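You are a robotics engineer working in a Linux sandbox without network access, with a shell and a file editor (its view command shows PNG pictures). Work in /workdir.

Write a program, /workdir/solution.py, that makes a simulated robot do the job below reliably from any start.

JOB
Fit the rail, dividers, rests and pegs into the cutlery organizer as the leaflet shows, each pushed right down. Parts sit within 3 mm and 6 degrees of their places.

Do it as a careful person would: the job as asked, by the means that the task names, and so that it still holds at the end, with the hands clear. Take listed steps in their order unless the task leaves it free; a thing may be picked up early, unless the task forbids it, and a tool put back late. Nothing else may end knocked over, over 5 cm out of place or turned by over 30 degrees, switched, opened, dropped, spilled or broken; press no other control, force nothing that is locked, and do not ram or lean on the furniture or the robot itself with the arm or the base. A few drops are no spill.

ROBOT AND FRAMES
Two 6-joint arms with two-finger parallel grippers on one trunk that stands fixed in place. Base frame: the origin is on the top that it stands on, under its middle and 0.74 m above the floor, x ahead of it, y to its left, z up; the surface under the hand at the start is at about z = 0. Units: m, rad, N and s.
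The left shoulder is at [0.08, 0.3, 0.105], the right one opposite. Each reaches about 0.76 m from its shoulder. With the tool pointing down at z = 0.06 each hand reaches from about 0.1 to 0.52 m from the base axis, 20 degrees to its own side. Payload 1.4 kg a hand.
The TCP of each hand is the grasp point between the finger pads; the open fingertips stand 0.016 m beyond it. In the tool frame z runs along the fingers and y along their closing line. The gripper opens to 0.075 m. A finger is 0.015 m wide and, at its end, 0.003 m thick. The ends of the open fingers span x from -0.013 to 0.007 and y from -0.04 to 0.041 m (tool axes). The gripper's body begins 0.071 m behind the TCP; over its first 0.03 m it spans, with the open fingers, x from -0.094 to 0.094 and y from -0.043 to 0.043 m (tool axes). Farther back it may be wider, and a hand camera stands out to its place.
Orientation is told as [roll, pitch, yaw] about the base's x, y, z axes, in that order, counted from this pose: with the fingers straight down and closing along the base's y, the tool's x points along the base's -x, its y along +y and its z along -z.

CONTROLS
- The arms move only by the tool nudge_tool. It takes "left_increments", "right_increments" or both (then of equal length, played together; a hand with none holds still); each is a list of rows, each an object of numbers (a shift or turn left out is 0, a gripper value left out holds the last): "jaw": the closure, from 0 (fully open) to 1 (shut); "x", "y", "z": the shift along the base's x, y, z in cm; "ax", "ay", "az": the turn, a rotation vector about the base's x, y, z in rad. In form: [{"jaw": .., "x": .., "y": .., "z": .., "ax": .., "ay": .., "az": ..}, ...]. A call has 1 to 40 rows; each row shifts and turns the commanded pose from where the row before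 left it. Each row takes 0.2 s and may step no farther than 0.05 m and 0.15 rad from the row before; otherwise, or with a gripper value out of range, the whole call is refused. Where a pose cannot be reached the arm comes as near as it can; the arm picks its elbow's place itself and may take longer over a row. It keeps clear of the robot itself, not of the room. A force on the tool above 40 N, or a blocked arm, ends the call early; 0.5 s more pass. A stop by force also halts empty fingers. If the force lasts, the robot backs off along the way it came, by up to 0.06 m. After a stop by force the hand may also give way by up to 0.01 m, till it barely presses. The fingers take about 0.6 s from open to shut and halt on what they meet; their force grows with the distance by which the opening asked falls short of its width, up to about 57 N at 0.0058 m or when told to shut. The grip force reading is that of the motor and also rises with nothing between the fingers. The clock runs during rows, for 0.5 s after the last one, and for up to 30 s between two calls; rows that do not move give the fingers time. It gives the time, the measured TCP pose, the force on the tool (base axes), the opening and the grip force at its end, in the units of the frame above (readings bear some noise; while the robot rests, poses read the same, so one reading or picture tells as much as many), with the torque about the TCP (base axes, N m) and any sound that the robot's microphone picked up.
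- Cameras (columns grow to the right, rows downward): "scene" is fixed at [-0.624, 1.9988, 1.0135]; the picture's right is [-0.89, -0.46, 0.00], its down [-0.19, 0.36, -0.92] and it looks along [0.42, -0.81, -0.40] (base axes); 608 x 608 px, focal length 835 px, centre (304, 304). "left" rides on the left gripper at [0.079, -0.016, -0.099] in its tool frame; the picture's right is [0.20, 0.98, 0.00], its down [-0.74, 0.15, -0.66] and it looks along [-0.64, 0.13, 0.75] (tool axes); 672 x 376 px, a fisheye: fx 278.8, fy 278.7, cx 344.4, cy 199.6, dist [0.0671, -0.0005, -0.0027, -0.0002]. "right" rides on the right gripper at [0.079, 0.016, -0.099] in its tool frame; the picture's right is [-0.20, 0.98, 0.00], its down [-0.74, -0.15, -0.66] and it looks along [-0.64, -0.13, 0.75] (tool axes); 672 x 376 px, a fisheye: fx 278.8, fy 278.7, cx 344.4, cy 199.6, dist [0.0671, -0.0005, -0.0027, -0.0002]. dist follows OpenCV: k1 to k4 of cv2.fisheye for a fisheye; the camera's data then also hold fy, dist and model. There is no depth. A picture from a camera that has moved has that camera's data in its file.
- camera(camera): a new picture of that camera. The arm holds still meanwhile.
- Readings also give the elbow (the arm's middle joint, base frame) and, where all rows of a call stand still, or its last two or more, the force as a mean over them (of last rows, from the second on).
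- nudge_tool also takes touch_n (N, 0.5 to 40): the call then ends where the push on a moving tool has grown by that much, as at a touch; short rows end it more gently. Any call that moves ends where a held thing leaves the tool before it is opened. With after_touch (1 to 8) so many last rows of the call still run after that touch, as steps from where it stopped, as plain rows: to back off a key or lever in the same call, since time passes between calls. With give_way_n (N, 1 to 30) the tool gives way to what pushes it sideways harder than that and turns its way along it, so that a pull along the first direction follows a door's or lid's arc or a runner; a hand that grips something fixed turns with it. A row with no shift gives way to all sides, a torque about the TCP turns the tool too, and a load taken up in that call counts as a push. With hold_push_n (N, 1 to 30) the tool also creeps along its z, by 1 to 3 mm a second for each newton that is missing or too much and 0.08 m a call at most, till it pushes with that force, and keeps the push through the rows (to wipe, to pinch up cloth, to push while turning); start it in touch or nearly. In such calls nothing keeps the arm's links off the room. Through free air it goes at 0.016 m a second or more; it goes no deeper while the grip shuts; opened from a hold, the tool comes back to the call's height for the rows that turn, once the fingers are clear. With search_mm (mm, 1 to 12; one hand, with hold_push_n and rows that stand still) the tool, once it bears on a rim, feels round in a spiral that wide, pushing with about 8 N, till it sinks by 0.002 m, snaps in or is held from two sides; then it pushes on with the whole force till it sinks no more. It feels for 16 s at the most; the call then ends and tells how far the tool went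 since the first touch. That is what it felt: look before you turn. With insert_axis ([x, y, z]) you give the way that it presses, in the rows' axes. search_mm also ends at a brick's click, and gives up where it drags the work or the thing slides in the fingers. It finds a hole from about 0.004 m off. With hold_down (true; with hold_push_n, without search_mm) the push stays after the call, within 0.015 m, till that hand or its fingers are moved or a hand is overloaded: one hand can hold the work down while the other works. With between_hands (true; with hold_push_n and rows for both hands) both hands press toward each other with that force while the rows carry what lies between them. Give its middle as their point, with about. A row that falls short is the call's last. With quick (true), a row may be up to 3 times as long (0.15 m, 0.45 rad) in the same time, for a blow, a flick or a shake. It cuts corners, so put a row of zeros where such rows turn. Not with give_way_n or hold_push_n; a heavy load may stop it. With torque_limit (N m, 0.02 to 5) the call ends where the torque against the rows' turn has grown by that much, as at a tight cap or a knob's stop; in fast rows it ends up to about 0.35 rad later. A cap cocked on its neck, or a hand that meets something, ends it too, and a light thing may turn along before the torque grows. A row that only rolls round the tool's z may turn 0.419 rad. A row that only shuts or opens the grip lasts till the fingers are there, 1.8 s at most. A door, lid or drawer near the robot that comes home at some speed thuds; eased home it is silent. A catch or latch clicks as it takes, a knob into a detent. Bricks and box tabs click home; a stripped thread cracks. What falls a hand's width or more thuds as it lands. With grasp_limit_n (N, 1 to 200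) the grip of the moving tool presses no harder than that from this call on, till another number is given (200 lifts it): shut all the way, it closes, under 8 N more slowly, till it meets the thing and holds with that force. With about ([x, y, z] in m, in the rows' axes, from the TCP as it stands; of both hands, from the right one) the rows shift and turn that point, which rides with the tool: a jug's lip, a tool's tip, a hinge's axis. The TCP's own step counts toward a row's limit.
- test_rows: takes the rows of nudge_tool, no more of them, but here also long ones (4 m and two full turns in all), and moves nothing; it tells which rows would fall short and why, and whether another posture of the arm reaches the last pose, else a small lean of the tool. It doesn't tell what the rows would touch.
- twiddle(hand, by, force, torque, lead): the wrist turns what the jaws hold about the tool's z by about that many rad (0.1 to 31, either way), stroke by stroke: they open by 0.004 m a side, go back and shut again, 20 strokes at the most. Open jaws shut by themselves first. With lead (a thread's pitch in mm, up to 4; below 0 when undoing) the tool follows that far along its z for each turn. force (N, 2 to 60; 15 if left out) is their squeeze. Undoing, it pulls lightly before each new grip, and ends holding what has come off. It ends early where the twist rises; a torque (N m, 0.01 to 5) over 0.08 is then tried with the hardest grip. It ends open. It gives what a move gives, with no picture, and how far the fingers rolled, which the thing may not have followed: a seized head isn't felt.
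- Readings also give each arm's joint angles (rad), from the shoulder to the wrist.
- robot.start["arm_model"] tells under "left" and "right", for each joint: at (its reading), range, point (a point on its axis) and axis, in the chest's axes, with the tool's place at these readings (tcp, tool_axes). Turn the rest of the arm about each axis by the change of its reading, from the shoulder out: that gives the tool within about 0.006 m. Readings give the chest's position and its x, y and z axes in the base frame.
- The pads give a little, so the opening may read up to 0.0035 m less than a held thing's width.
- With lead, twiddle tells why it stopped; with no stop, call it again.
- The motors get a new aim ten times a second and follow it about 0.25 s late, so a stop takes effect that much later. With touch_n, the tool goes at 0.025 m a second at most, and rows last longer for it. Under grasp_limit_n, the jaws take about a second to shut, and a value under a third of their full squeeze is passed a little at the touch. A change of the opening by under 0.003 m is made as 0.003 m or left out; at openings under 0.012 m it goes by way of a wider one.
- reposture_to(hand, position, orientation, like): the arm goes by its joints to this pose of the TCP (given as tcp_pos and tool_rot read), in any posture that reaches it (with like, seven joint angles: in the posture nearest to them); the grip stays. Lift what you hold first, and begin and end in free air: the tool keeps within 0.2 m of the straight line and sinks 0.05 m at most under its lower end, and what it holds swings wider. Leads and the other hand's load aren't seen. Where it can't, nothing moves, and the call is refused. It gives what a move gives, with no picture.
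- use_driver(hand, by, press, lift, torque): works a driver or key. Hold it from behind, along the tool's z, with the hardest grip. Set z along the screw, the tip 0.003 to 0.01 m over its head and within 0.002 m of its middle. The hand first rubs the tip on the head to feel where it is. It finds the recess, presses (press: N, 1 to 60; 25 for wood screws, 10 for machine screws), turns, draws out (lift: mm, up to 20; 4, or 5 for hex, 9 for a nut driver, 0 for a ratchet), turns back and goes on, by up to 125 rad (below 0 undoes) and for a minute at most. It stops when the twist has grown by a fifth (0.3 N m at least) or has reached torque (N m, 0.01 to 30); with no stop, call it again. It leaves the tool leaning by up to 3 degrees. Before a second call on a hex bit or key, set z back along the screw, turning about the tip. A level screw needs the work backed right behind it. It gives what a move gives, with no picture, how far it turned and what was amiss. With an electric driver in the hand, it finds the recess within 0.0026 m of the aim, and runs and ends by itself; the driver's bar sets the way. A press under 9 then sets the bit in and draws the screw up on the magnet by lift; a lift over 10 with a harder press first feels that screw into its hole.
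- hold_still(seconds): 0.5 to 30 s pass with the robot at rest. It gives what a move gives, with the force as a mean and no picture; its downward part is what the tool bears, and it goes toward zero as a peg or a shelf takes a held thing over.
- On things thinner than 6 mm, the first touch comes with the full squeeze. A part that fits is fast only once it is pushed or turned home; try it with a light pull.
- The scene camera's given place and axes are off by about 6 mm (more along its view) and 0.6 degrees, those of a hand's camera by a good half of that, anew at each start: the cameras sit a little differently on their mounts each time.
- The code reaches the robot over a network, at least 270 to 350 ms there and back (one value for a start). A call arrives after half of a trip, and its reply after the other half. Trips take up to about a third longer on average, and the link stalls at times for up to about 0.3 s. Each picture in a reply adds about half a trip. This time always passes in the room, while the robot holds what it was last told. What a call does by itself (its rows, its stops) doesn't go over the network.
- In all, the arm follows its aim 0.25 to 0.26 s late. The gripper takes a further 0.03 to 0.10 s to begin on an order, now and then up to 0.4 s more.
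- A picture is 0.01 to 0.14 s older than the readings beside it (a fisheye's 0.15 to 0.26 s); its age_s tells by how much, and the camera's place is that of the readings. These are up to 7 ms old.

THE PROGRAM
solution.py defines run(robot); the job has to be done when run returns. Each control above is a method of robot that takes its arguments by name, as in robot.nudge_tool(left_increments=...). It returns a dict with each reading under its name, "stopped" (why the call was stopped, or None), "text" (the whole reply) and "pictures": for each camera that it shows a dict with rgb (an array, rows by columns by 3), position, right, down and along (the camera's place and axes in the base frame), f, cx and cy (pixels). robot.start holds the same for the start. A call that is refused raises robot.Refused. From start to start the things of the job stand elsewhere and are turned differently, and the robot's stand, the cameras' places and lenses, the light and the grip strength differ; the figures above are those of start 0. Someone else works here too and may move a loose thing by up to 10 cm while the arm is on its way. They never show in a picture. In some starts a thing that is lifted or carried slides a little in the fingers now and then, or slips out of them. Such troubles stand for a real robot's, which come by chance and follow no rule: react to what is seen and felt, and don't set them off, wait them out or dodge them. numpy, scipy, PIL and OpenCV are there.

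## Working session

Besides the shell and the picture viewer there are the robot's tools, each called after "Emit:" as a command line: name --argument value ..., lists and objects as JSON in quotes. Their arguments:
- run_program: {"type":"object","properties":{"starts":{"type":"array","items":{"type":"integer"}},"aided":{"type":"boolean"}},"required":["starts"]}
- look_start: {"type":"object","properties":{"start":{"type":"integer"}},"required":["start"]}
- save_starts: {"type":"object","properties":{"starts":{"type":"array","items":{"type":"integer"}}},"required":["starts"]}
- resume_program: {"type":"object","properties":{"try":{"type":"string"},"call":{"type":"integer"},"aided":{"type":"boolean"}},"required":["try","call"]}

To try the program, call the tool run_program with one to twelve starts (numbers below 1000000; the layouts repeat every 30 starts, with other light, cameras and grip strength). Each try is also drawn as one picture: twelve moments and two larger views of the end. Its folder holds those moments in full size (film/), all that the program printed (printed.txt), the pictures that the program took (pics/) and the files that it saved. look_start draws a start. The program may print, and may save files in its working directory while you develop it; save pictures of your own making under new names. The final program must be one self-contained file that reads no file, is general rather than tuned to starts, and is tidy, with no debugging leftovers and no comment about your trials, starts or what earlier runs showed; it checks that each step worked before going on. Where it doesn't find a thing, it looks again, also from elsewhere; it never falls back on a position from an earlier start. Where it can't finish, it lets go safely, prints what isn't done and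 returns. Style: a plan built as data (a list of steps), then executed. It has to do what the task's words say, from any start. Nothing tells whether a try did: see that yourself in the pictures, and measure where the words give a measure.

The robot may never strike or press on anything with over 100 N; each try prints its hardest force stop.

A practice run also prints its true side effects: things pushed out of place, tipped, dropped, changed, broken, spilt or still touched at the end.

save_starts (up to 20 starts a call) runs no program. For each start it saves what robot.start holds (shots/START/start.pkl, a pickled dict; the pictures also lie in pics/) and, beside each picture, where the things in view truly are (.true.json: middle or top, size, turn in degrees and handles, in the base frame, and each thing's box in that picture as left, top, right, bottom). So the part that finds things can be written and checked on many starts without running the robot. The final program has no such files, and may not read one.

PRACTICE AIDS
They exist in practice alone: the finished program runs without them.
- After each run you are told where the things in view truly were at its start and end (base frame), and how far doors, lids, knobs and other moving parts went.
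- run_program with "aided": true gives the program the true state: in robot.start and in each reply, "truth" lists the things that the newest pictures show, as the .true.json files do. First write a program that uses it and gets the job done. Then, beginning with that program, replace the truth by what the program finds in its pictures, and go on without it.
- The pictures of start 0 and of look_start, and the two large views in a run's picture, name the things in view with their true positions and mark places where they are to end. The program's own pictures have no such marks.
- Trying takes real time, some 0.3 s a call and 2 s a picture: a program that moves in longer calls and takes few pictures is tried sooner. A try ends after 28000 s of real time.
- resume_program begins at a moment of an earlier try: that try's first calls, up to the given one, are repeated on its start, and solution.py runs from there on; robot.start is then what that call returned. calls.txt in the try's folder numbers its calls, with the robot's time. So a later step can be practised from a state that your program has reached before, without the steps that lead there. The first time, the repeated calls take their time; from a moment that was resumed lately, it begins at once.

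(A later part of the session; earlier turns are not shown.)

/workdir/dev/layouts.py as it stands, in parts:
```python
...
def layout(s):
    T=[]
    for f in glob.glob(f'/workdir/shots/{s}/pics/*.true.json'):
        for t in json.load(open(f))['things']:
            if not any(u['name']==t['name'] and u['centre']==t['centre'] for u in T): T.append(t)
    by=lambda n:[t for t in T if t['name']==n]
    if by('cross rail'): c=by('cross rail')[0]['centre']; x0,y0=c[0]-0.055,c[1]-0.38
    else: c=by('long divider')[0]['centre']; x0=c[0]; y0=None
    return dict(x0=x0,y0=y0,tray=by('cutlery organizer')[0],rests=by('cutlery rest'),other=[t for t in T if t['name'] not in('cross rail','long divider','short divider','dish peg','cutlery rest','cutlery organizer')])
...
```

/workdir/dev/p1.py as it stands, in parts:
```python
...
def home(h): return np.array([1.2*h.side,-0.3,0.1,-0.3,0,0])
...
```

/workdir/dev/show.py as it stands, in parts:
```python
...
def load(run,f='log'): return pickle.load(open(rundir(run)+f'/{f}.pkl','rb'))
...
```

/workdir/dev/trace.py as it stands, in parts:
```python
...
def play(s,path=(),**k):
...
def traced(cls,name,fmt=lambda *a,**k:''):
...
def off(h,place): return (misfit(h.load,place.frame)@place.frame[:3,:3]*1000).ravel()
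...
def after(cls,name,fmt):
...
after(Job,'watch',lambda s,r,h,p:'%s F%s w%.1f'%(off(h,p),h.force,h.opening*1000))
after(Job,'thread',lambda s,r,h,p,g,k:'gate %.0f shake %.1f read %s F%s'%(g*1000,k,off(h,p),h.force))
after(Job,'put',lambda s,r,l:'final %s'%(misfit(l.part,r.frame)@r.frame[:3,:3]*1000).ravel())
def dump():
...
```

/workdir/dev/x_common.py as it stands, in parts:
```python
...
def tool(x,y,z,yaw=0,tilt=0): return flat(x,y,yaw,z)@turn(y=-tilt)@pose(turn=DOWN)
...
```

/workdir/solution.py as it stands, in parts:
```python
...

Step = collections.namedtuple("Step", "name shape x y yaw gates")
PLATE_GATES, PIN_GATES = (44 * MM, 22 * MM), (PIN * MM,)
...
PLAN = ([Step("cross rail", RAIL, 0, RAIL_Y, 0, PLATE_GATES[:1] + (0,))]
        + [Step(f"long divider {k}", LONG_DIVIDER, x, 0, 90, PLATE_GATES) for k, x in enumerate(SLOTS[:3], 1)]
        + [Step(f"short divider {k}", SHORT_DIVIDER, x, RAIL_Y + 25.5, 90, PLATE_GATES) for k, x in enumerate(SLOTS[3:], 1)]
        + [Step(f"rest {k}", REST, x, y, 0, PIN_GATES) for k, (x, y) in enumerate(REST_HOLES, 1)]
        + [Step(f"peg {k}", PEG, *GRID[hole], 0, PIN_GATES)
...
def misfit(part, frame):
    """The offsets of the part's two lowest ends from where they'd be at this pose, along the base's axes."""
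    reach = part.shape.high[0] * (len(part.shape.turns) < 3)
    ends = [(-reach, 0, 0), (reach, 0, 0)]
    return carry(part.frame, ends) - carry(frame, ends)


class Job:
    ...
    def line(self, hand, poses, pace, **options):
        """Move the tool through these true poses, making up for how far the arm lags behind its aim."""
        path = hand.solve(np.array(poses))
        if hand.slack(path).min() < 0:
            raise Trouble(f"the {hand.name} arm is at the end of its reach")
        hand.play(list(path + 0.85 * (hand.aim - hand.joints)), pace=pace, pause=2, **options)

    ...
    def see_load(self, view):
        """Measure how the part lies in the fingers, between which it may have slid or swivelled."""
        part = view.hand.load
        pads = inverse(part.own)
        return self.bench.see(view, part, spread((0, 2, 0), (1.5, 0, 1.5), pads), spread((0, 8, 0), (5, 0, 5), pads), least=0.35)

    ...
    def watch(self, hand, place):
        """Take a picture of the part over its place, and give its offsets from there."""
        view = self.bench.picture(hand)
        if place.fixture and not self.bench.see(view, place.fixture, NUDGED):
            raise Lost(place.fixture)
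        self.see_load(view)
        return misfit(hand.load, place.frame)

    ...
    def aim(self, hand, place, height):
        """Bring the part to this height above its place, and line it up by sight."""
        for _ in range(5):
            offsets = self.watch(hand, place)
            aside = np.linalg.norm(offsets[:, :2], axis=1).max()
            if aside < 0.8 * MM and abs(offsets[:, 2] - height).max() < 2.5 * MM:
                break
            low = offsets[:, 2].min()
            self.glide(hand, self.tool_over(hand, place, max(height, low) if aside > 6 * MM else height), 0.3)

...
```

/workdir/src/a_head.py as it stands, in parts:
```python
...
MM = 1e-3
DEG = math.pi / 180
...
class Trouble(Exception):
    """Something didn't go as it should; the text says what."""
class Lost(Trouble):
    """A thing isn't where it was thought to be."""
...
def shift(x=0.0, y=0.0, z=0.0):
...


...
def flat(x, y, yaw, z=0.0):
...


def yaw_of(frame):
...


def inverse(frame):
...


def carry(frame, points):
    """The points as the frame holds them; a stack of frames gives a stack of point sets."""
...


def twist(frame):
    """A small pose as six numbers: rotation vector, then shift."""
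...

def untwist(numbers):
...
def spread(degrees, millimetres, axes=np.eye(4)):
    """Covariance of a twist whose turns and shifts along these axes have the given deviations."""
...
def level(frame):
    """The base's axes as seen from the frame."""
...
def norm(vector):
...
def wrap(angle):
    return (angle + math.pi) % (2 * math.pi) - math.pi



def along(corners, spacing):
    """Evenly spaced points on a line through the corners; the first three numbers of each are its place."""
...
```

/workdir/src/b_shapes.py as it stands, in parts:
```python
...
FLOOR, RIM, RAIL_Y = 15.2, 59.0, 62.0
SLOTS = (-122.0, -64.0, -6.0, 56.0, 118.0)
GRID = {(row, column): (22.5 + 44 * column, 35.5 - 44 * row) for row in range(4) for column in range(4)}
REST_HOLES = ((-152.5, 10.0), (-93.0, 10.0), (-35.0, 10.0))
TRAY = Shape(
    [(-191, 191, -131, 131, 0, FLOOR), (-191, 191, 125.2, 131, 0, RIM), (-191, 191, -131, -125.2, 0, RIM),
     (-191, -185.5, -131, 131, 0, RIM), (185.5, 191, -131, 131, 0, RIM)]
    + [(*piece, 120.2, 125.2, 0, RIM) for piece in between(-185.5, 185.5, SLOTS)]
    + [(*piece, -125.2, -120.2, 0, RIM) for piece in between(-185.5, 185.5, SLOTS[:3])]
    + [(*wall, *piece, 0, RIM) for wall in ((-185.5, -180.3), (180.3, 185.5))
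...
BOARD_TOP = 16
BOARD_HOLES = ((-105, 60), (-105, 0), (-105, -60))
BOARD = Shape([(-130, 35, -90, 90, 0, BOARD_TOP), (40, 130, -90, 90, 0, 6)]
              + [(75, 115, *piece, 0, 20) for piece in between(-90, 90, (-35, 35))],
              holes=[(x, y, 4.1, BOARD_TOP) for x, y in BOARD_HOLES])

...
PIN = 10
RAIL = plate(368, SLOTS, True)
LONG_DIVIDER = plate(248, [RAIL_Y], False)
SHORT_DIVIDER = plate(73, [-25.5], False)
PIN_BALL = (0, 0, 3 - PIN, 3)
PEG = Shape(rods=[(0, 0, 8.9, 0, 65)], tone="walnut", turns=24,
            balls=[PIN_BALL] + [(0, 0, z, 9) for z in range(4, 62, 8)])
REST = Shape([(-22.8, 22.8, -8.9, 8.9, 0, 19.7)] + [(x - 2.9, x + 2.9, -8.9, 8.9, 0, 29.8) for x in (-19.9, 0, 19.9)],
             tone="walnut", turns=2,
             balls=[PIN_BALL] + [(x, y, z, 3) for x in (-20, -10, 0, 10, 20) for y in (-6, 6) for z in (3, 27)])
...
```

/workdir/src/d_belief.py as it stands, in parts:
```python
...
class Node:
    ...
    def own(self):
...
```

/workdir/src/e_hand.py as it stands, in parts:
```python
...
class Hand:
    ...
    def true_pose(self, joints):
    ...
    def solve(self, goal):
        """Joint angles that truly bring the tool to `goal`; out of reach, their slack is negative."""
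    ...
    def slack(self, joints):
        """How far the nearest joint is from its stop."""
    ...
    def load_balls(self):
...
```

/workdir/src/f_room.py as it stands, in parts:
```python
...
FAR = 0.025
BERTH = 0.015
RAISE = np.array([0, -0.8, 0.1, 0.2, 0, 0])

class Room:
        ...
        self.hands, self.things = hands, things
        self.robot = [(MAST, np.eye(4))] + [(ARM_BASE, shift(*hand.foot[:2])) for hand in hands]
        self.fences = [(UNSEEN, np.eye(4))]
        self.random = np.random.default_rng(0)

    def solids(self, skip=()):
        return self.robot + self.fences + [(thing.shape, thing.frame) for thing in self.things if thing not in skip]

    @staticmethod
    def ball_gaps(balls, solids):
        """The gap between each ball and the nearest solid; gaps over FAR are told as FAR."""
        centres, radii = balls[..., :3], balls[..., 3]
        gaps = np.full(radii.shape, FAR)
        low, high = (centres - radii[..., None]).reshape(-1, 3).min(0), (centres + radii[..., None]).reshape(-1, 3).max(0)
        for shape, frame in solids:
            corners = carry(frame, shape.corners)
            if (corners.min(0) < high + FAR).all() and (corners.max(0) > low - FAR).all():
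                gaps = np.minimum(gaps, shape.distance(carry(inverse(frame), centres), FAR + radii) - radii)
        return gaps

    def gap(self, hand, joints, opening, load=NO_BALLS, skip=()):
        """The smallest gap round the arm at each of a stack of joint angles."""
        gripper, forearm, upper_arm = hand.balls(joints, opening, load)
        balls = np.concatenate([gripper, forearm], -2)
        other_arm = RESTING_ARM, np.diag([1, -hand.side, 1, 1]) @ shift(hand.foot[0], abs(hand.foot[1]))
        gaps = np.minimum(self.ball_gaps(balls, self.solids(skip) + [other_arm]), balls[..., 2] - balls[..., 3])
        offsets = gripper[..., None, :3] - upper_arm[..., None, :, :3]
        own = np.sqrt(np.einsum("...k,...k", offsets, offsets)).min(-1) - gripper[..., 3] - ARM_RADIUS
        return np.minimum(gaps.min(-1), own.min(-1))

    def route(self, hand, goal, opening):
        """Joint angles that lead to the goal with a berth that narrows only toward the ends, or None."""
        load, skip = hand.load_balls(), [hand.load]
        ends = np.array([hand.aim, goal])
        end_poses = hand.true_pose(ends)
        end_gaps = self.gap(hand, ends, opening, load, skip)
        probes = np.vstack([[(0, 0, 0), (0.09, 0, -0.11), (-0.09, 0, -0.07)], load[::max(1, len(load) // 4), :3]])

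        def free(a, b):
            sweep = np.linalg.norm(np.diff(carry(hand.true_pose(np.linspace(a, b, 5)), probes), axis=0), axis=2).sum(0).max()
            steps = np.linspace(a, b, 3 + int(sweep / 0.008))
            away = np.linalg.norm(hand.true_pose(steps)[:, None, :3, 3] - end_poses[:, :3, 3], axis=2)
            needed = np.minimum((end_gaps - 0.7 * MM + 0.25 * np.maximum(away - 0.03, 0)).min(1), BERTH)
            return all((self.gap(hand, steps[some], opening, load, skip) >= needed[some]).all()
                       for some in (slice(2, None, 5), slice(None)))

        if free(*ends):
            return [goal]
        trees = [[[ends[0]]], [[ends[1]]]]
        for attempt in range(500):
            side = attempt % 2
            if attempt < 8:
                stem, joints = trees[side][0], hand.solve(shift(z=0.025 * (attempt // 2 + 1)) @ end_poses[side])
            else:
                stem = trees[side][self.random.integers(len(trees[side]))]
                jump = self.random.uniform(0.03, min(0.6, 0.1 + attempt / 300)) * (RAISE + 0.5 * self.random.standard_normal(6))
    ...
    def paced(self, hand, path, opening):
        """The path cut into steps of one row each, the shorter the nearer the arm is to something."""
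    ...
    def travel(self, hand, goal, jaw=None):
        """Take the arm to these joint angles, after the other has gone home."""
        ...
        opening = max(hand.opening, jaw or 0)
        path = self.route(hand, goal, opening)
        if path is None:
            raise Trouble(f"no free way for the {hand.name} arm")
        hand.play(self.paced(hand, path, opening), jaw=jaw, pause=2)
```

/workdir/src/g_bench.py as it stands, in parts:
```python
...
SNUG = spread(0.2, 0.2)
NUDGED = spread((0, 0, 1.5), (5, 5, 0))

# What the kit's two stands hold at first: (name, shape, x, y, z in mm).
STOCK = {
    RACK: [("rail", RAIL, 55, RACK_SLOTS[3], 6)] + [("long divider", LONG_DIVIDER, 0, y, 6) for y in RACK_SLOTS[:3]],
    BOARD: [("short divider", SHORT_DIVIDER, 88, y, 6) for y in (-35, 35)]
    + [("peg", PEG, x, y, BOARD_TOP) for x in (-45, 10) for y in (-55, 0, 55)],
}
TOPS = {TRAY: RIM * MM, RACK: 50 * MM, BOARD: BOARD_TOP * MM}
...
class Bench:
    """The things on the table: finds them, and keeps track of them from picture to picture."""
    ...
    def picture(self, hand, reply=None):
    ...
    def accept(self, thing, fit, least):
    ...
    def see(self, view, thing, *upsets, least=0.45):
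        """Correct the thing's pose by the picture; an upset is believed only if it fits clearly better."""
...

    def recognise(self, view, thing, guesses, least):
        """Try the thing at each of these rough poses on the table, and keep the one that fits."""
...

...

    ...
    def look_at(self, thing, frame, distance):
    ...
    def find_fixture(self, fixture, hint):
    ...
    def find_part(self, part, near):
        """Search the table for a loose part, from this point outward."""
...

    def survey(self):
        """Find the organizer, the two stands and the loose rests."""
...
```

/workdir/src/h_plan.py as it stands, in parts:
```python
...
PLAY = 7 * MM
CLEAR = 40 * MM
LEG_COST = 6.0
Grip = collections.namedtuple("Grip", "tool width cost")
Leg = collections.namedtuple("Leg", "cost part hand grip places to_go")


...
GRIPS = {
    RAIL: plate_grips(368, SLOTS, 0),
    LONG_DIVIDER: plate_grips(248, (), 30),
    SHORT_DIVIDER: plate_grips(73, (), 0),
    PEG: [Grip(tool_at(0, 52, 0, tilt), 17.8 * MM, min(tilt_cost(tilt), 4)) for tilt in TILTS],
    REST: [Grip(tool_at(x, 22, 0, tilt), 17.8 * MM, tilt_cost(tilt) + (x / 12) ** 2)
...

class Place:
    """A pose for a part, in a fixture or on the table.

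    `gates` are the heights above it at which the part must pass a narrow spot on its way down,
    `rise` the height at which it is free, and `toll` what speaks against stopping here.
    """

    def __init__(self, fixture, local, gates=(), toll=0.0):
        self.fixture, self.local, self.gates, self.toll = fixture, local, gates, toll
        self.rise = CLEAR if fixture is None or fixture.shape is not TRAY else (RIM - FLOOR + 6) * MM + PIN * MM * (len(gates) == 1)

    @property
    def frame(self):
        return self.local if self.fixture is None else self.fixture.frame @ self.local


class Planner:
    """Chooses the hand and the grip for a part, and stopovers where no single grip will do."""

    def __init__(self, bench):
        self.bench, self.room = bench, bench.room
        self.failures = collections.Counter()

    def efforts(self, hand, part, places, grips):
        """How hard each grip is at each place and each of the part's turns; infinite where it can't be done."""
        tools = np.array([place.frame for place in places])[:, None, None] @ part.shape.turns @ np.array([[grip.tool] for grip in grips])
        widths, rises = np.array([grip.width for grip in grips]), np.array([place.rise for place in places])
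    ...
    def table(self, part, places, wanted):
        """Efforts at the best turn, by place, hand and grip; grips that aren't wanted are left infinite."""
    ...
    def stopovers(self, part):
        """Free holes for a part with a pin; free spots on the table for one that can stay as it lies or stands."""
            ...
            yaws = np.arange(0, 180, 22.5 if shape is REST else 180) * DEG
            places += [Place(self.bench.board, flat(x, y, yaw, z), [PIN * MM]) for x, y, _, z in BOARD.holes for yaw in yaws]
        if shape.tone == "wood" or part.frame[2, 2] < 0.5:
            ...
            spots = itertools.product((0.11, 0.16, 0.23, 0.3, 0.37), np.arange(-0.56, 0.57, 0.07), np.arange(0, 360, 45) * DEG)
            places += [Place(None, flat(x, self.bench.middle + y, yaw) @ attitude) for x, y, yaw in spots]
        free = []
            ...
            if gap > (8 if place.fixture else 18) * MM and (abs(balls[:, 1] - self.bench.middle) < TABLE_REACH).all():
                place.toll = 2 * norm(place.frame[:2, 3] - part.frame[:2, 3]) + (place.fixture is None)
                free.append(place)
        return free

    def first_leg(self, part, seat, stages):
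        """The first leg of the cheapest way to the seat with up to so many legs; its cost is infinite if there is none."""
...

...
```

View /workdir/pics/a.png

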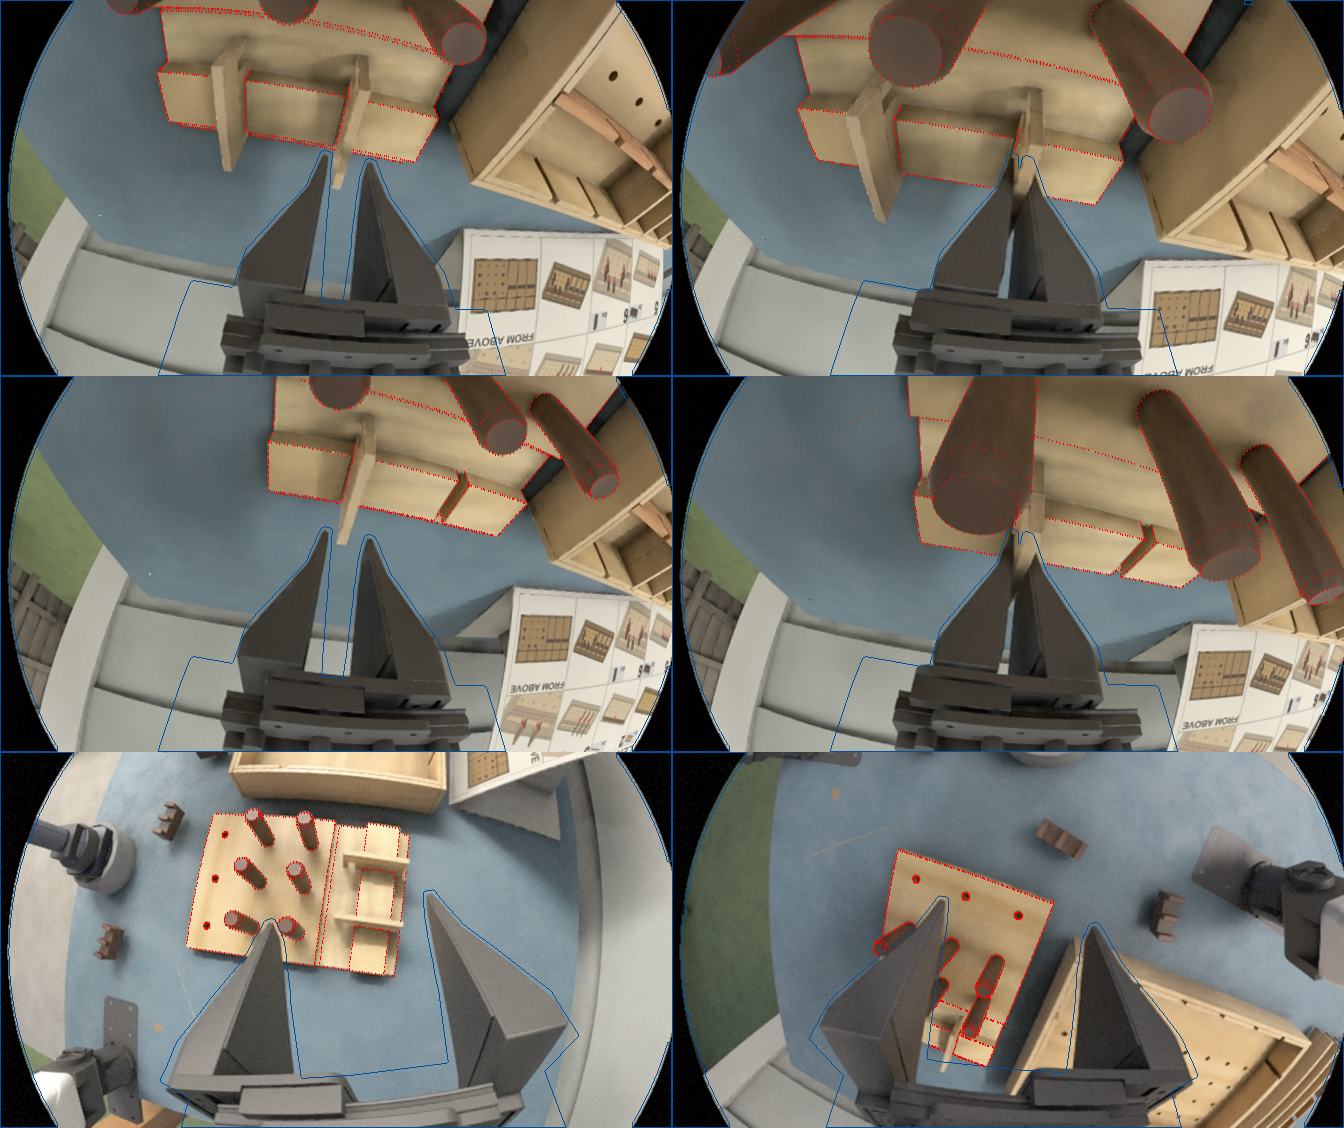

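```bash
cd /workdir; cp -r src src_v1; python3 - <<'E'
import re
def sub(f,a,b,n=1):
    s=open(f).read(); assert a in s,(f,a); open(f,'w').write(s.replace(a,b,n))
f='src/b_shapes.py'
sub(f,"BOARD_HOLES = ((-105, 60), (-105, 0), (-105, -60))\n","PEG_HOLES = tuple(itertools.product((-45, 10), (-55, 0, 55)))\n")
sub(f,"holes=[(x, y, 4.1, BOARD_TOP) for x, y in BOARD_HOLES])","holes=[(x, y, 4.1, BOARD_TOP) for x, y in PEG_HOLES + ((-105, 60), (-105, 0), (-105, -60))])")
sub(f,"rods=[(0, 0, 8.9, 0, 65)]","rods=[(0, 0, 8.9, 0, 61.7), (0, 0, 7, 1, 65.8)]")
sub('src/g_bench.py','[("peg", PEG, x, y, BOARD_TOP) for x in (-45, 10) for y in (-55, 0, 55)]','[("peg", PEG, x, y, BOARD_TOP) for x, y in PEG_HOLES]')
sub('src/a_head.py',"% (2 * math.pi) - math.pi\n\n\n\n","% (2 * math.pi) - math.pi\n\n\n")
f='src/f_room.py'
sub(f,"BERTH = 0.015\n","BERTHS = (0.024, 0.015, 0.007)\n")
sub(f,"def route(self, hand, goal, opening):","def route(self, hand, goal, opening, berth):")
sub(f,".min(1), BERTH)",".min(1), berth)")
sub(f,"for attempt in range(500):","for attempt in range(300):")
sub(f,'''        path = self.route(hand, goal, opening)
        if path is None:
            raise Trouble(f"no free way for the {hand.name} arm")
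        hand.play(self.paced(hand, path, opening), jaw=jaw, pause=2)
''','''        for berth in BERTHS:
            path = self.route(hand, goal, opening, berth)
            if path:
                return hand.play(self.paced(hand, path, opening), jaw=jaw, pause=2)
        raise Trouble(f"no free way for the {hand.name} arm")
''')
f='src/h_plan.py'
s=open(f).read()
a=s.index("class Place:"); b=s.index("class Planner:")
s=s[:a]+'''class Place:
    """A pose for a part of this shape, in a fixture or on the table.

    `gates` are the heights above it at which the part must pass a narrow spot on its way down,
    and `rise` is the height at which it is free.
    """

    def __init__(self, shape, fixture, local):
        self.shape, self.fixture, self.local = shape, fixture, local
        in_tray, pinned = fixture is not None and fixture.shape is TRAY, shape.tone == "walnut"
        self.rise = (RIM - FLOOR + 6 + PIN * pinned) * MM if in_tray else CLEAR
        if fixture is None:
            self.gates = []
        elif pinned:
            self.gates = [PIN * MM]
        elif in_tray:
            self.gates = [44 * MM] if shape is RAIL else [44 * MM, 22 * MM]
        else:
            self.gates = [14 * MM]

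    @property
    def frame(self):
        return self.local if self.fixture is None else self.fixture.frame @ self.local


'''+s[b:]
s=s.replace('''Leg = collections.namedtuple("Leg", "cost part hand grip places to_go")
''','''
# One carry of a part. `places` are its seat, its origin and the stopovers, `to_go` the cost left from each.
Leg = collections.namedtuple("Leg", "cost part hand grip places to_go")
SEAT, ORIGIN = 0, 1
''')
s=s.replace("self.failures = collections.Counter()","self.failures = []")
s=s.replace("Place(self.bench.board, flat(x, y, yaw, z), [PIN * MM])","Place(shape, self.bench.board, flat(x, y, yaw, z))")
s=s.replace("Place(None, flat(x, self.bench.middle + y, yaw) @ attitude)","Place(shape, None, flat(x, self.bench.middle + y, yaw) @ attitude)")
s=s.replace("                place.toll = 2 * norm(place.frame[:2, 3] - part.frame[:2, 3]) + (place.fixture is None)\n","")
a=s.index("    def first_leg(")
s=s[:a]+'''    @staticmethod
    def tolls(part, places):
        return np.array([2 * norm(place.frame[:2, 3] - part.frame[:2, 3]) + (place.fixture is None) for place in places])

    def first_leg(self, part, seat, stages):
        """The first leg of the cheapest way to the seat with up to so many legs; its cost is infinite if there is none."""
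        grips, places = GRIPS[part.shape], [seat, Place(part.shape, part.parent, part.own)]
        wanted = np.ones((len(self.room.hands), len(grips)), bool)
        efforts = self.table(part, places, wanted)
        for failed in self.failures:
            if failed.part is part:
                likeness = [math.exp(-norm(twist(inverse(failed.grip.tool) @ grip.tool) * (5, 5, 5, 50, 50, 50))) for grip in grips]
                efforts[ORIGIN, self.room.hands.index(failed.hand)] += 3 * np.array(likeness)
        if stages > 1:
            places += self.stopovers(part)
            wanted = wanted if stages > 2 else np.isfinite(efforts).any(0)
            efforts = np.concatenate([efforts, self.table(part, places[2:], wanted)])
        to_go = np.where(np.arange(len(places)) == SEAT, 0, np.inf)
        for _ in range(stages):
            costs = efforts + (efforts + to_go[:, None, None]).min(0) + LEG_COST
            to_go = np.minimum(to_go, costs.min((1, 2)) + self.tolls(part, places))
        side, number = np.unravel_index(costs[ORIGIN].argmin(), costs[ORIGIN].shape)
        hand, grip = self.room.hands[side], grips[number]
        best_turn = part.shape.turns[self.efforts(hand, part, [places[ORIGIN]], [grip]).argmin()]
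        return Leg(to_go[ORIGIN], part, hand, grip._replace(tool=best_turn @ grip.tool), places, to_go)

    def plan(self, parts, seat):
        """The first leg for whichever of these parts is easiest to bring to the seat."""
        for stages in (1, 2, 3):
            best = min((self.first_leg(part, seat, stages) for part in parts), key=lambda leg: leg.cost)
            if best.cost < (stages + 1) * LEG_COST + 3 * stages - 1:
                break
        if not np.isfinite(best.cost):
            raise Trouble(f"no grip brings a {parts[0].name} to its place")
        return best

    def destination(self, leg):
        """Where to take the part as it now lies in the hand: the number of the leg's place, and the place."""
        part, grip = leg.part, leg.grip._replace(tool=inverse(leg.part.own))
        costs = self.efforts(leg.hand, part, leg.places, [grip])[:, 0] + leg.to_go[:, None]
        places = leg.places
        if costs.min() > leg.cost + 4 * LEG_COST:
            spare = self.stopovers(part)
            extra = self.efforts(leg.hand, part, spare, [grip])[:, 0] + self.tolls(part, spare)[:, None]
            places, costs = places + spare, np.vstack([costs, extra + leg.cost + 4 * LEG_COST])
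        if not np.isfinite(costs.min()):
            raise Trouble(f"the {part.name} can't be set down as it is held")
        number, best_turn = np.unravel_index(costs.argmin(), costs.shape)
        return number, Place(part.shape, places[number].fixture, places[number].local @ part.shape.turns[best_turn])
'''
open(f,'w').write(s)
E
cat > src/i_job.py <<'E'


# ---------------------------------------------------------------- the job

Step = collections.namedtuple("Step", "name shape x y yaw")

# The leaflet's steps: what goes where in the organizer (mm, degrees).
PLAN = ([Step("cross rail", RAIL, 0, RAIL_Y, 0)]
        + [Step(f"long divider {k}", LONG_DIVIDER, x, 0, 90) for k, x in enumerate(SLOTS[:3], 1)]
        + [Step(f"short divider {k}", SHORT_DIVIDER, x, RAIL_Y + 25.5, 90) for k, x in enumerate(SLOTS[3:], 1)]
        + [Step(f"rest {k}", REST, x, y, 0) for k, (x, y) in enumerate(REST_HOLES, 1)]
        + [Step(f"peg {k}", PEG, *GRID[hole], 0)
           for k, hole in enumerate(((0, 1), (0, 2), (1, 0), (1, 3), (2, 0), (2, 3)), 1)])

MOVES_PER_STEP = 30
RESISTANCE = 8.0
STRIDE = 5 * MM


def misfit(part, frame):
    """The offsets of the part's two lowest ends from where they'd be at this pose, along the base's axes."""
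    reach = part.shape.high[0] * (len(part.shape.turns) < 3)
    ends = [(-reach, 0, 0), (reach, 0, 0)]
    return carry(part.frame, ends) - carry(frame, ends)


class Job:
    """Carries out the plan, part by part. `leg` is the carry under way, `lost` what has to be looked for."""

    def __init__(self, robot):
        self.bench = Bench(robot)
        self.room, self.planner = self.bench.room, Planner(self.bench)
        self.fitted, self.lost, self.leg = {}, [], None

    # Small moves near the work.

    def line(self, hand, poses, pace):
        """Move the tool through these true poses, making up for how far the arm lags behind its aim."""
        path = hand.solve(np.array(poses))
        if hand.slack(path).min() < 0:
            raise Trouble(f"the {hand.name} arm is at the end of its reach")
        hand.play(list(path + 0.85 * (hand.aim - hand.joints)), pace=pace, pause=2)

    def glide(self, hand, goal):
        """Move straight up or down to a pose, after the short way sideways."""
        start = hand.tool.frame[2, 3] - goal[2, 3]
        self.line(hand, [shift(z=z) @ goal for z in np.linspace(start, 0, 2 + int(abs(start) / 0.008))[1:]], 0.22)

    def rise(self, hand, height):
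        """Move the aim straight to this height over the tool, or as far as the arm can."""
        aim = hand.true_pose(hand.aim)
        way = hand.tool.frame[2, 3] + height - aim[2, 3]
        path = hand.solve(np.array([shift(z=z) for z in np.linspace(0, way, 2 + int(abs(way) / 0.008))[1:]]) @ aim)
        hand.play(list(itertools.takewhile(lambda joints: hand.slack(joints) > 0, path)), pace=0.3, pause=1)

    def arrive(self, hand, goal, heights, jaw=None):
        """Travel to the greatest of these heights above a tool pose that the arm reaches with ease."""
        options = hand.solve(np.array([shift(z=height) for height in heights]) @ goal)
        self.room.travel(hand, options[np.flatnonzero(hand.slack(options) > 0.04).max(initial=0)], jaw)

    # Picking up.

    def hover(self, leg):
        """Bring the open fingers over the part, by sight, and give the tool's pose for the grip."""
        part, hand, bench = leg.part, leg.hand, self.bench
        self.arrive(hand, part.frame @ leg.grip.tool, CLEAR + np.arange(4) * 4 * MM, leg.grip.width + 2 * PLAY)
        for _ in range(4):
            view = bench.picture(hand)
            bench.see_ground(view, part.parent)
            loose = spread((0, 0, 4), (4, 4, 0), level(part.frame))
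            if not bench.see(view, part, loose, least=0.3 if part.parent else 0.45):
                raise Lost(part)
            goal = part.frame @ leg.grip.tool
            if norm((goal - hand.tool.frame)[:2, 3]) < 6 * MM:
                return goal
            self.glide(hand, shift(z=CLEAR) @ goal)
        raise Trouble(f"the hand doesn't come to rest over the {part.name}")

    def pick(self, leg):
        part, hand, grip, fixture = leg.part, leg.hand, leg.grip, leg.part.parent
        goal = self.hover(leg)
        self.glide(hand, goal)
        if norm((goal - hand.tool.frame)[:3, 3]) > 1.5 * MM and hand.force[2] < RESISTANCE:
            self.glide(hand, goal)
        if hand.tool.frame[2, 3] > goal[2, 3] + 5 * MM:
            raise Trouble(f"the fingers don't get round the {part.name}")
        hand.play(jaw=0)
        if not -4 * MM < hand.opening - grip.width < 2 * MM:
            hand.play(jaw=grip.width + 2 * PLAY)
            raise Lost(part)
        view = self.bench.picture(hand)
        if fixture:
            self.bench.see(view, fixture)
        offset = twist(inverse(hand.tool.frame) @ part.frame @ grip.tool) * (0, 1, 0, 1, 0, 1)
        doubt = spread((0.3, 0.5, 0.25), (0.7, 0.25, 0.7), grip.tool) * (1 if fixture else 4)
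        part.put(hand.tool, untwist(offset) @ inverse(grip.tool), doubt)
        hand.load, self.leg = part, leg
        self.see_load(view)
        self.rise(hand, leg.places[ORIGIN].rise)
        self.see_load(self.bench.picture(hand))
        slid = twist(part.own @ grip.tool)
        if norm(slid[3:]) > 10 * MM or norm(slid[:3]) > 15 * DEG:
            leg.to_go[:] += 2 * LEG_COST * (np.arange(len(leg.places)) != ORIGIN)

    def check_load(self, hand):
        """Make sure that the fingers still hold their part."""
        if hand.load and hand.opening < self.leg.grip.width - 4.5 * MM:
            part, hand.load, self.leg = hand.load, None, None
            part.put(None, part.frame, SNUG)
            raise Lost(part)

    def see_load(self, view):
        """Measure how the part lies in the fingers, between which it may have slid or swivelled."""
        self.check_load(view.hand)
        pads = inverse(view.hand.load.own)
        upsets = spread((0, 2, 0), (1.5, 0, 1.5), pads), spread((0, 8, 0), (5, 0, 8), pads)
        return self.bench.see(view, view.hand.load, *upsets, least=0.35)

    # Setting down.

    def watch(self, hand, place):
        """Take a picture of the part over its place, and give its offsets from there."""
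        view = self.bench.picture(hand)
        self.bench.see_ground(view, place.fixture)
        self.see_load(view)
        return misfit(hand.load, place.frame)

    def aim(self, hand, place, height):
        """Bring the part to this height above its place, and line it up by sight."""
        for _ in range(6):
            offsets = self.watch(hand, place)
            aside, low = np.linalg.norm(offsets[:, :2], axis=1).max(), offsets[:, 2].min()
            if aside < (0.9 if place.fixture else 4) * MM and abs(offsets[:, 2] - height).max() < 2.5 * MM:
                return
            self.glide(hand, shift(z=max(height, low) if aside > 8 * MM else height) @ place.frame @ inverse(hand.load.own))

    def thread(self, hand, place, gate, shake):
        """Lower the part past a narrow spot, shaking it a little so that it finds its way in; tells whether it did."""
        beats = np.arange(round(12 + 10 * shake))
        swell = shake * MM * np.minimum(1, np.minimum(beats + 1, beats[::-1]) / 4)
        heights = gate + np.linspace(2, -3.5, len(beats)) * MM
        length = max(hand.load.shape.high[0], 0.1)
        poses = [shift(z=height) @ place.frame @ flat(size * math.sin(0.83 * k), size * math.sin(1.27 * k), 0.5 * size * math.sin(0.47 * k) / length)
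                 for k, size, height in zip(beats, swell, heights)]
        poses = [shift(z=gate + 3 * MM) @ place.frame, *poses, shift(z=gate - 7 * MM) @ place.frame]
        self.line(hand, np.array(poses) @ inverse(hand.load.own), 0.3)
        offsets = self.watch(hand, place) if place.shape.tone == "wood" else misfit(hand.load, place.frame)
        return offsets[:, 2].max() < gate - (6.5 if hand.force[2] > RESISTANCE else 3.5) * MM

    def sink(self, hand, place, height):
        """Lower the part to this height, or till it bears on something, in strides that keep the push gentle."""
        for _ in range(10):
            before = hand.tool.frame[2, 3]
            left = misfit(hand.load, place.frame)[:, 2].min() - height
            if left < 2 * MM:
                return
            self.rise(hand, -min(left, STRIDE))
            if before - hand.tool.frame[2, 3] < 0.6 * min(left, STRIDE) and hand.force[2] > RESISTANCE:
                return

    def insert(self, hand, place):
        """Thread the part through the place's gates and push it home."""
        gates, jams = list(place.gates), 0
        self.aim(hand, place, (gates or [4 * MM])[0] + 4 * MM)
        while gates:
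            if self.thread(hand, place, gates[0], min(1.0 + 0.5 * jams, 2.5)):
                del gates[0]
                if gates:
                    self.sink(hand, place, gates[0] + 3 * MM)
                continue
            jams += 1
            if jams == 6:
                raise Trouble(f"the {hand.load.name} won't go in")
            gates = gates if jams % 3 else list(place.gates)
            self.rise(hand, gates[0] + 5 * MM - misfit(hand.load, place.frame)[:, 2].min())
            self.aim(hand, place, gates[0] + 4 * MM)
        self.sink(hand, place, -10 * MM)
        if self.watch(hand, place)[:, 2].max() > (2 if place.fixture else 6) * MM:
            raise Trouble(f"the {hand.load.name} won't go right down")

    def release(self, hand, place):
        """Let go of the part, and check that it stays."""
        part, width = hand.load, self.leg.grip.width
        self.rise(hand, -1 * MM)
        held = part.frame
        hand.play(jaw=width + 2 * PLAY)
        hand.load = self.leg = None
        if place.fixture:
            part.put(place.fixture, place.local, PLAY_IN_SEAT[part.shape])
        else:
            rest = flat(*held[:2, 3], yaw_of(held @ inverse(place.local)) + 0) @ shift(*-place.local[:2, 3]) @ place.local
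            part.put(None, rest, spread((0.2, 0.2, 1.5), (1.5, 1.5, 0.2), level(rest)))
        self.rise(hand, CLEAR)
        view = self.bench.picture(hand)
        self.bench.see_ground(view, place.fixture, strict=False)
        if not self.bench.see(view, part, least=0.35):
            raise Lost(part)

    def put(self, leg):
        """Take the held part to the best place that is left for it; tells whether that was its seat."""
        hand = leg.hand
        number, place = self.planner.destination(leg)
        leg.to_go[number:number + 1] += 0.7 * LEG_COST
        self.arrive(hand, place.frame @ inverse(leg.part.own), place.rise + np.arange(7) * 4 * MM)
        self.insert(hand, place)
        self.release(hand, place)
        return number == SEAT

    # The steps.

    def back_off(self):
        """Lift the hands out of whatever they are close to."""
        for hand in self.bench.hands:
            for _ in range(3):
                if self.room.gap(hand, hand.joints, hand.opening, hand.load_balls(), [hand.load]) < 6 * MM:
                    self.rise(hand, CLEAR / 2)

    def seat(self, step):
        return Place(step.shape, self.bench.tray, flat(step.x * MM, step.y * MM, step.yaw * DEG, FLOOR * MM))

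    def fit(self, step):
        """Bring a part to the step's seat, dealing with whatever goes wrong on the way."""
        spare = [thing for thing in self.bench.things if thing.shape is step.shape and thing not in self.fitted.values()]
        leg = trouble = None
        for _ in range(MOVES_PER_STEP):
            try:
                for hand in self.bench.hands:
                    self.check_load(hand)
                if trouble:
                    self.back_off()
                trouble = None
                if self.lost:
                    self.bench.find(self.lost[-1], leg.places[:2] if leg else [])
                    self.lost.pop()
                elif not self.leg:
                    leg = self.planner.plan(spare, self.seat(step))
                    self.pick(leg)
                elif self.put(leg):
                    self.fitted[step] = leg.part
                    return
            except Trouble as error:
                trouble = error
                self.planner.failures += [leg] if leg else []
                if isinstance(error, Lost) and error.thing not in self.lost:
                    self.lost.append(error.thing)
        raise trouble or Trouble("it takes too many moves")

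    def do(self, plan):
        self.bench.survey()
        for step in plan:
            self.fit(step)
        for hand in self.bench.hands:
            self.room.travel(hand, hand.home)


def run(robot):
    Job(robot).do(PLAN)
E
python3 - <<'E'
def sub(f,a,b,n=1):
    s=open(f).read(); assert a in s,(f,a); open(f,'w').write(s.replace(a,b,n))
f='/workdir/src/i_job.py'
sub(f,"flat(*held[:2, 3], yaw_of(held @ inverse(place.local)) + 0) @","flat(*held[:2, 3], yaw_of(held @ inverse(place.local))) @")
f='/workdir/src/g_bench.py'
sub(f,'''NUDGED = spread((0, 0, 1.5), (5, 5, 0))
''','''NUDGED = spread((0, 0, 1.5), (5, 5, 0))
PLAY_IN_SEAT = {RAIL: spread((0.3, 0.02, 0.1), (0.8, 0.4, 0.05)), LONG_DIVIDER: spread((0.3, 0.02, 0.15), (0.5, 0.4, 0.05)),
                SHORT_DIVIDER: spread((0.3, 0.05, 0.5), (0.5, 0.4, 0.05)), REST: spread((0.1, 0.1, 2), (0.6, 0.6, 0.05)),
                PEG: spread(0.1, (0.6, 0.6, 0.05))}
''')
sub(f,'''    def recognise(self''','''    def see_ground(self, view, fixture, strict=True):
        """Take the camera's bearings from this fixture, or from any in view if there is none."""
        if fixture is None:
            for other in (self.tray, self.rack, self.board):
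                fit = self.fit(view, other)
                if fit.count > 200:
                    self.accept(other, fit, 0.6)
        elif not self.see(view, fixture, NUDGED) and strict:
            raise Lost(fixture)

    def recognise(self''')
sub(f,'''    def survey(self):''','''    def find(self, thing, places):
        """Look for a thing that isn't where it was thought to be; a part may have stayed at one of these places."""
        if thing.shape in TOPS:
            return self.find_fixture(thing, thing.frame)
        near = thing.frame[:3, 3]
        for place in places:
            if place.fixture and norm(place.frame[:2, 3] - near[:2]) < 0.03:
                thing.put(place.fixture, place.local, PLAY_IN_SEAT[thing.shape])
                view = self.look_at(thing, thing.frame, 0.2)
                self.see_ground(view, place.fixture)
                if self.see(view, thing, spread((0, 0, 2), (4, 0.5, 0)), least=0.55):
                    return
        self.find_part(thing, near)

    def survey(self):''')
f='/workdir/dev/trace.py'
sub(f,"after(Job,'thread',lambda s,r,h,p,g,k:'gate %.0f shake %.1f read %s F%s'%(g*1000,k,off(h,p),h.force))","after(Job,'thread',lambda s,r,h,p,g,k:'gate %.0f shake %.1f read %s F%s %s'%(g*1000,k,off(h,p),h.force,'ok' if r else 'JAM'))\nafter(Job,'sink',lambda s,r,h,p,g:'read %s F%s'%(off(h,p),h.force))")
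sub(f,"after(Job,'put',lambda s,r,l:'final %s'%(misfit(l.part,r.frame)@r.frame[:3,:3]*1000).ravel())","after(Job,'pick',lambda s,r,l:'done, slid %s w%.1f'%(twist(l.part.own@l.grip.tool)*[57,57,57,1000,1000,1000],l.hand.opening*1000))\nafter(Planner,'destination',lambda s,r,l:'%d %s %s'%(r[0],r[1].fixture.name if r[1].fixture else None,r[1].frame[:3,3]*1000))\ntraced(Job,'put'); traced(Bench,'find',lambda t,p:t.name); traced(Job,'back_off'); traced(Planner,'plan')")
E
dev/mk.sh dev/trace.py
```

```text
1722 solution.py
```

Emit:
run_program --starts '[9]' --aided true

```text
start 9: the program ran to its end; ended at 1762 s after 882 calls; force stops 3, the hardest at 46 N; side effects: none; picture: runs/012_start9/film.png
truly, at the start (base frame, m): cutlery organizer middle [0.279, 0.29, 0.03], turned -95.0 degrees; cross rail middle [0.36, 0.68, 0.028], turned 0.0 degrees; long divider middle [0.305, 0.64, 0.028], turned 0.0 degrees; long divider middle [0.305, 0.6, 0.028], turned 0.0 degrees; long divider middle [0.305, 0.56, 0.028], turned 0.0 degrees; short divider middle [0.393, 0.015, 0.028], turned 0.0 degrees; short divider middle [0.393, -0.055, 0.028], turned 0.0 degrees; dish peg middle [0.26, 0.035, 0.043], turned -90.0 degrees; dish peg middle [0.26, -0.02, 0.043], turned -90.0 degrees; dish peg middle [0.26, -0.075, 0.043], turned -90.0 degrees; dish peg middle [0.315, 0.035, 0.043], turned -90.0 degrees; dish peg middle [0.315, -0.02, 0.043], turned -90.0 degrees; dish peg middle [0.315, -0.075, 0.043], turned -90.0 degrees; cutlery rest middle [0.2, 0.04, 0.025], turned -90.0 degrees; cutlery rest middle [0.093, -0.027, 0.02], turned 159.0 degrees; cutlery rest middle [0.202, -0.169, 0.02], turned -28.0 degrees
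truly, at the end (base frame, m): cutlery organizer middle [0.281, 0.3, 0.03], turned -91.0 degrees; cross rail middle [0.343, 0.298, 0.037], turned -91.0 degrees; long divider middle [0.281, 0.306, 0.037], turned -1.0 degrees; long divider middle [0.282, 0.364, 0.037], turned -1.0 degrees; long divider middle [0.284, 0.421, 0.037], turned -1.0 degrees; short divider middle [0.367, 0.241, 0.037], turned -2.0 degrees; short divider middle [0.366, 0.18, 0.037], turned -2.0 degrees; dish peg middle [0.26, 0.035, 0.043], turned -90.0 degrees; dish peg middle [0.26, -0.02, 0.043], turned -90.0 degrees; dish peg middle [0.26, -0.075, 0.043], turned -90.0 degrees; dish peg middle [0.315, 0.035, 0.043], turned -90.0 degrees; dish peg middle [0.315, -0.02, 0.043], turned -90.0 degrees; dish peg middle [0.315, -0.075, 0.043], turned -90.0 degrees; cutlery rest middle [0.2, 0.04, 0.025], turned -90.0 degrees; cutlery rest middle [0.093, -0.027, 0.02], turned 159.0 degrees; cutlery rest middle [0.199, -0.177, 0.02], turned -30.0 degrees
t1756 p317] sink read [ 0.5  0.7 -1.2  0.5  0.4 -1.6] F[-1.9 -0.4 11.9]
[878 t1756 p318]    fit board 0.66 n896 c8 [ 0.1  0.5 -1.   0.   0.  -0. ]  
[878 t1756 p318]    fit rest 0.82 n126 c1 [ 0.2  0.   0.  -0.  -0.  -0. ]  
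[878 t1756 p318] watch [ 0.3  1.2 -0.2  0.3  0.9 -0.6] F[-1.9 -0.4 11.9] w17.0
[882 t1761 p319]    fit board 0.64 n900 c6 [ 0.3  0.   1.5 -0.  -0.1  0. ]  
[882 t1761 p319]    fit rest 0.79 n317 c1 [-0.1  0.6  0.2 -0.   0.  -0.4]  
[882 t1761 p319] TROUBLE in fit it takes too many moves
Traceback (most recent call last):
  File "solution.py", line 1720, in run
    try: _run(Spy(robot))
         ~~~~^^^^^^^^^^^^
  File "solution.py", line 1646, in run
    Job(robot).do(PLAN)
    ~~~~~~~~~~~~~^^^^^^
  File "solution.py", line 1640, in do
    self.fit(step)
    ~~~~~~~~^^^^^^
  File "solution.py", line 1691, in g
    try: return f(s,*a,**k)
                ~^^^^^^^^^^
  File "solution.py", line 1635, in fit
    raise trouble or Trouble("it takes too many moves")
<run_path>.Trouble: it takes too many moves
Traceback (most recent call last):
  File "solution.py", line 1720, in run
    try: _run(Spy(robot))
         ~~~~^^^^^^^^^^^^
  File "solution.py", line 1646, in run
    Job(robot).do(PLAN)
    ~~~~~~~~~~~~~^^^^^^
  File "solution.py", line 1640, in do
    self.fit(step)
    ~~~~~~~~^^^^^^
  File "solution.py", line 1691, in g
    try: return f(s,*a,**k)
                ~^^^^^^^^^^
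  File "solution.py", line 1635, in fit
    raise trouble or Trouble("it takes too many moves")
<run_path>.Trouble: it takes too many moves

END organizer [281.8 300.6  29.5] yaw -91.6 tilt 0.0
END rack [305.4 619.6  10.1] yaw -0.3 tilt 0.2
END board [302.9 -22.1  10.2] yaw -0.2 tilt 0.1
END rail [343.3 300.7  37.2] yaw -91.7 tilt 0.4
END long divider [285.3 422.7  37.1] yaw -1.5 tilt 0.1
END long divider [283.2 364.7  37.2] yaw -1.8 tilt 0.1
END long divider [281.7 306.9  37.2] yaw -1.6 tilt 0.1
END short divider [365.6 180.2  37.2] yaw -2.1 tilt 0.1
END short divider [367.6 241.6  37.2] yaw -0.9 tilt 0.3
END peg [257.7 -76.9  49.1] yaw -0.2 tilt 0.1
END peg [257.9 -21.9  49. ] yaw -0.2 tilt 0.1
END peg [258.1  33.1  48.9] yaw -0.2 tilt 0.1
END peg [312.7 -77.   49.2] yaw -0.2 tilt 0.1
END peg [312.9 -22.   49.1] yaw -0.2 tilt 0.1
END peg [313.1  33.   49. ] yaw -0.2 tilt 0.1
END rest [199.5  37.2  30.9] yaw 89.5 tilt 0.0
END rest [ 90.5 -28.8  24.9] yaw 158.2 tilt 0.0
END rest [ 197.2 -179.6   24.8] yaw 149.2 tilt 0.4
cpu 94 pictures 320 calls 882 t 1761.0
```

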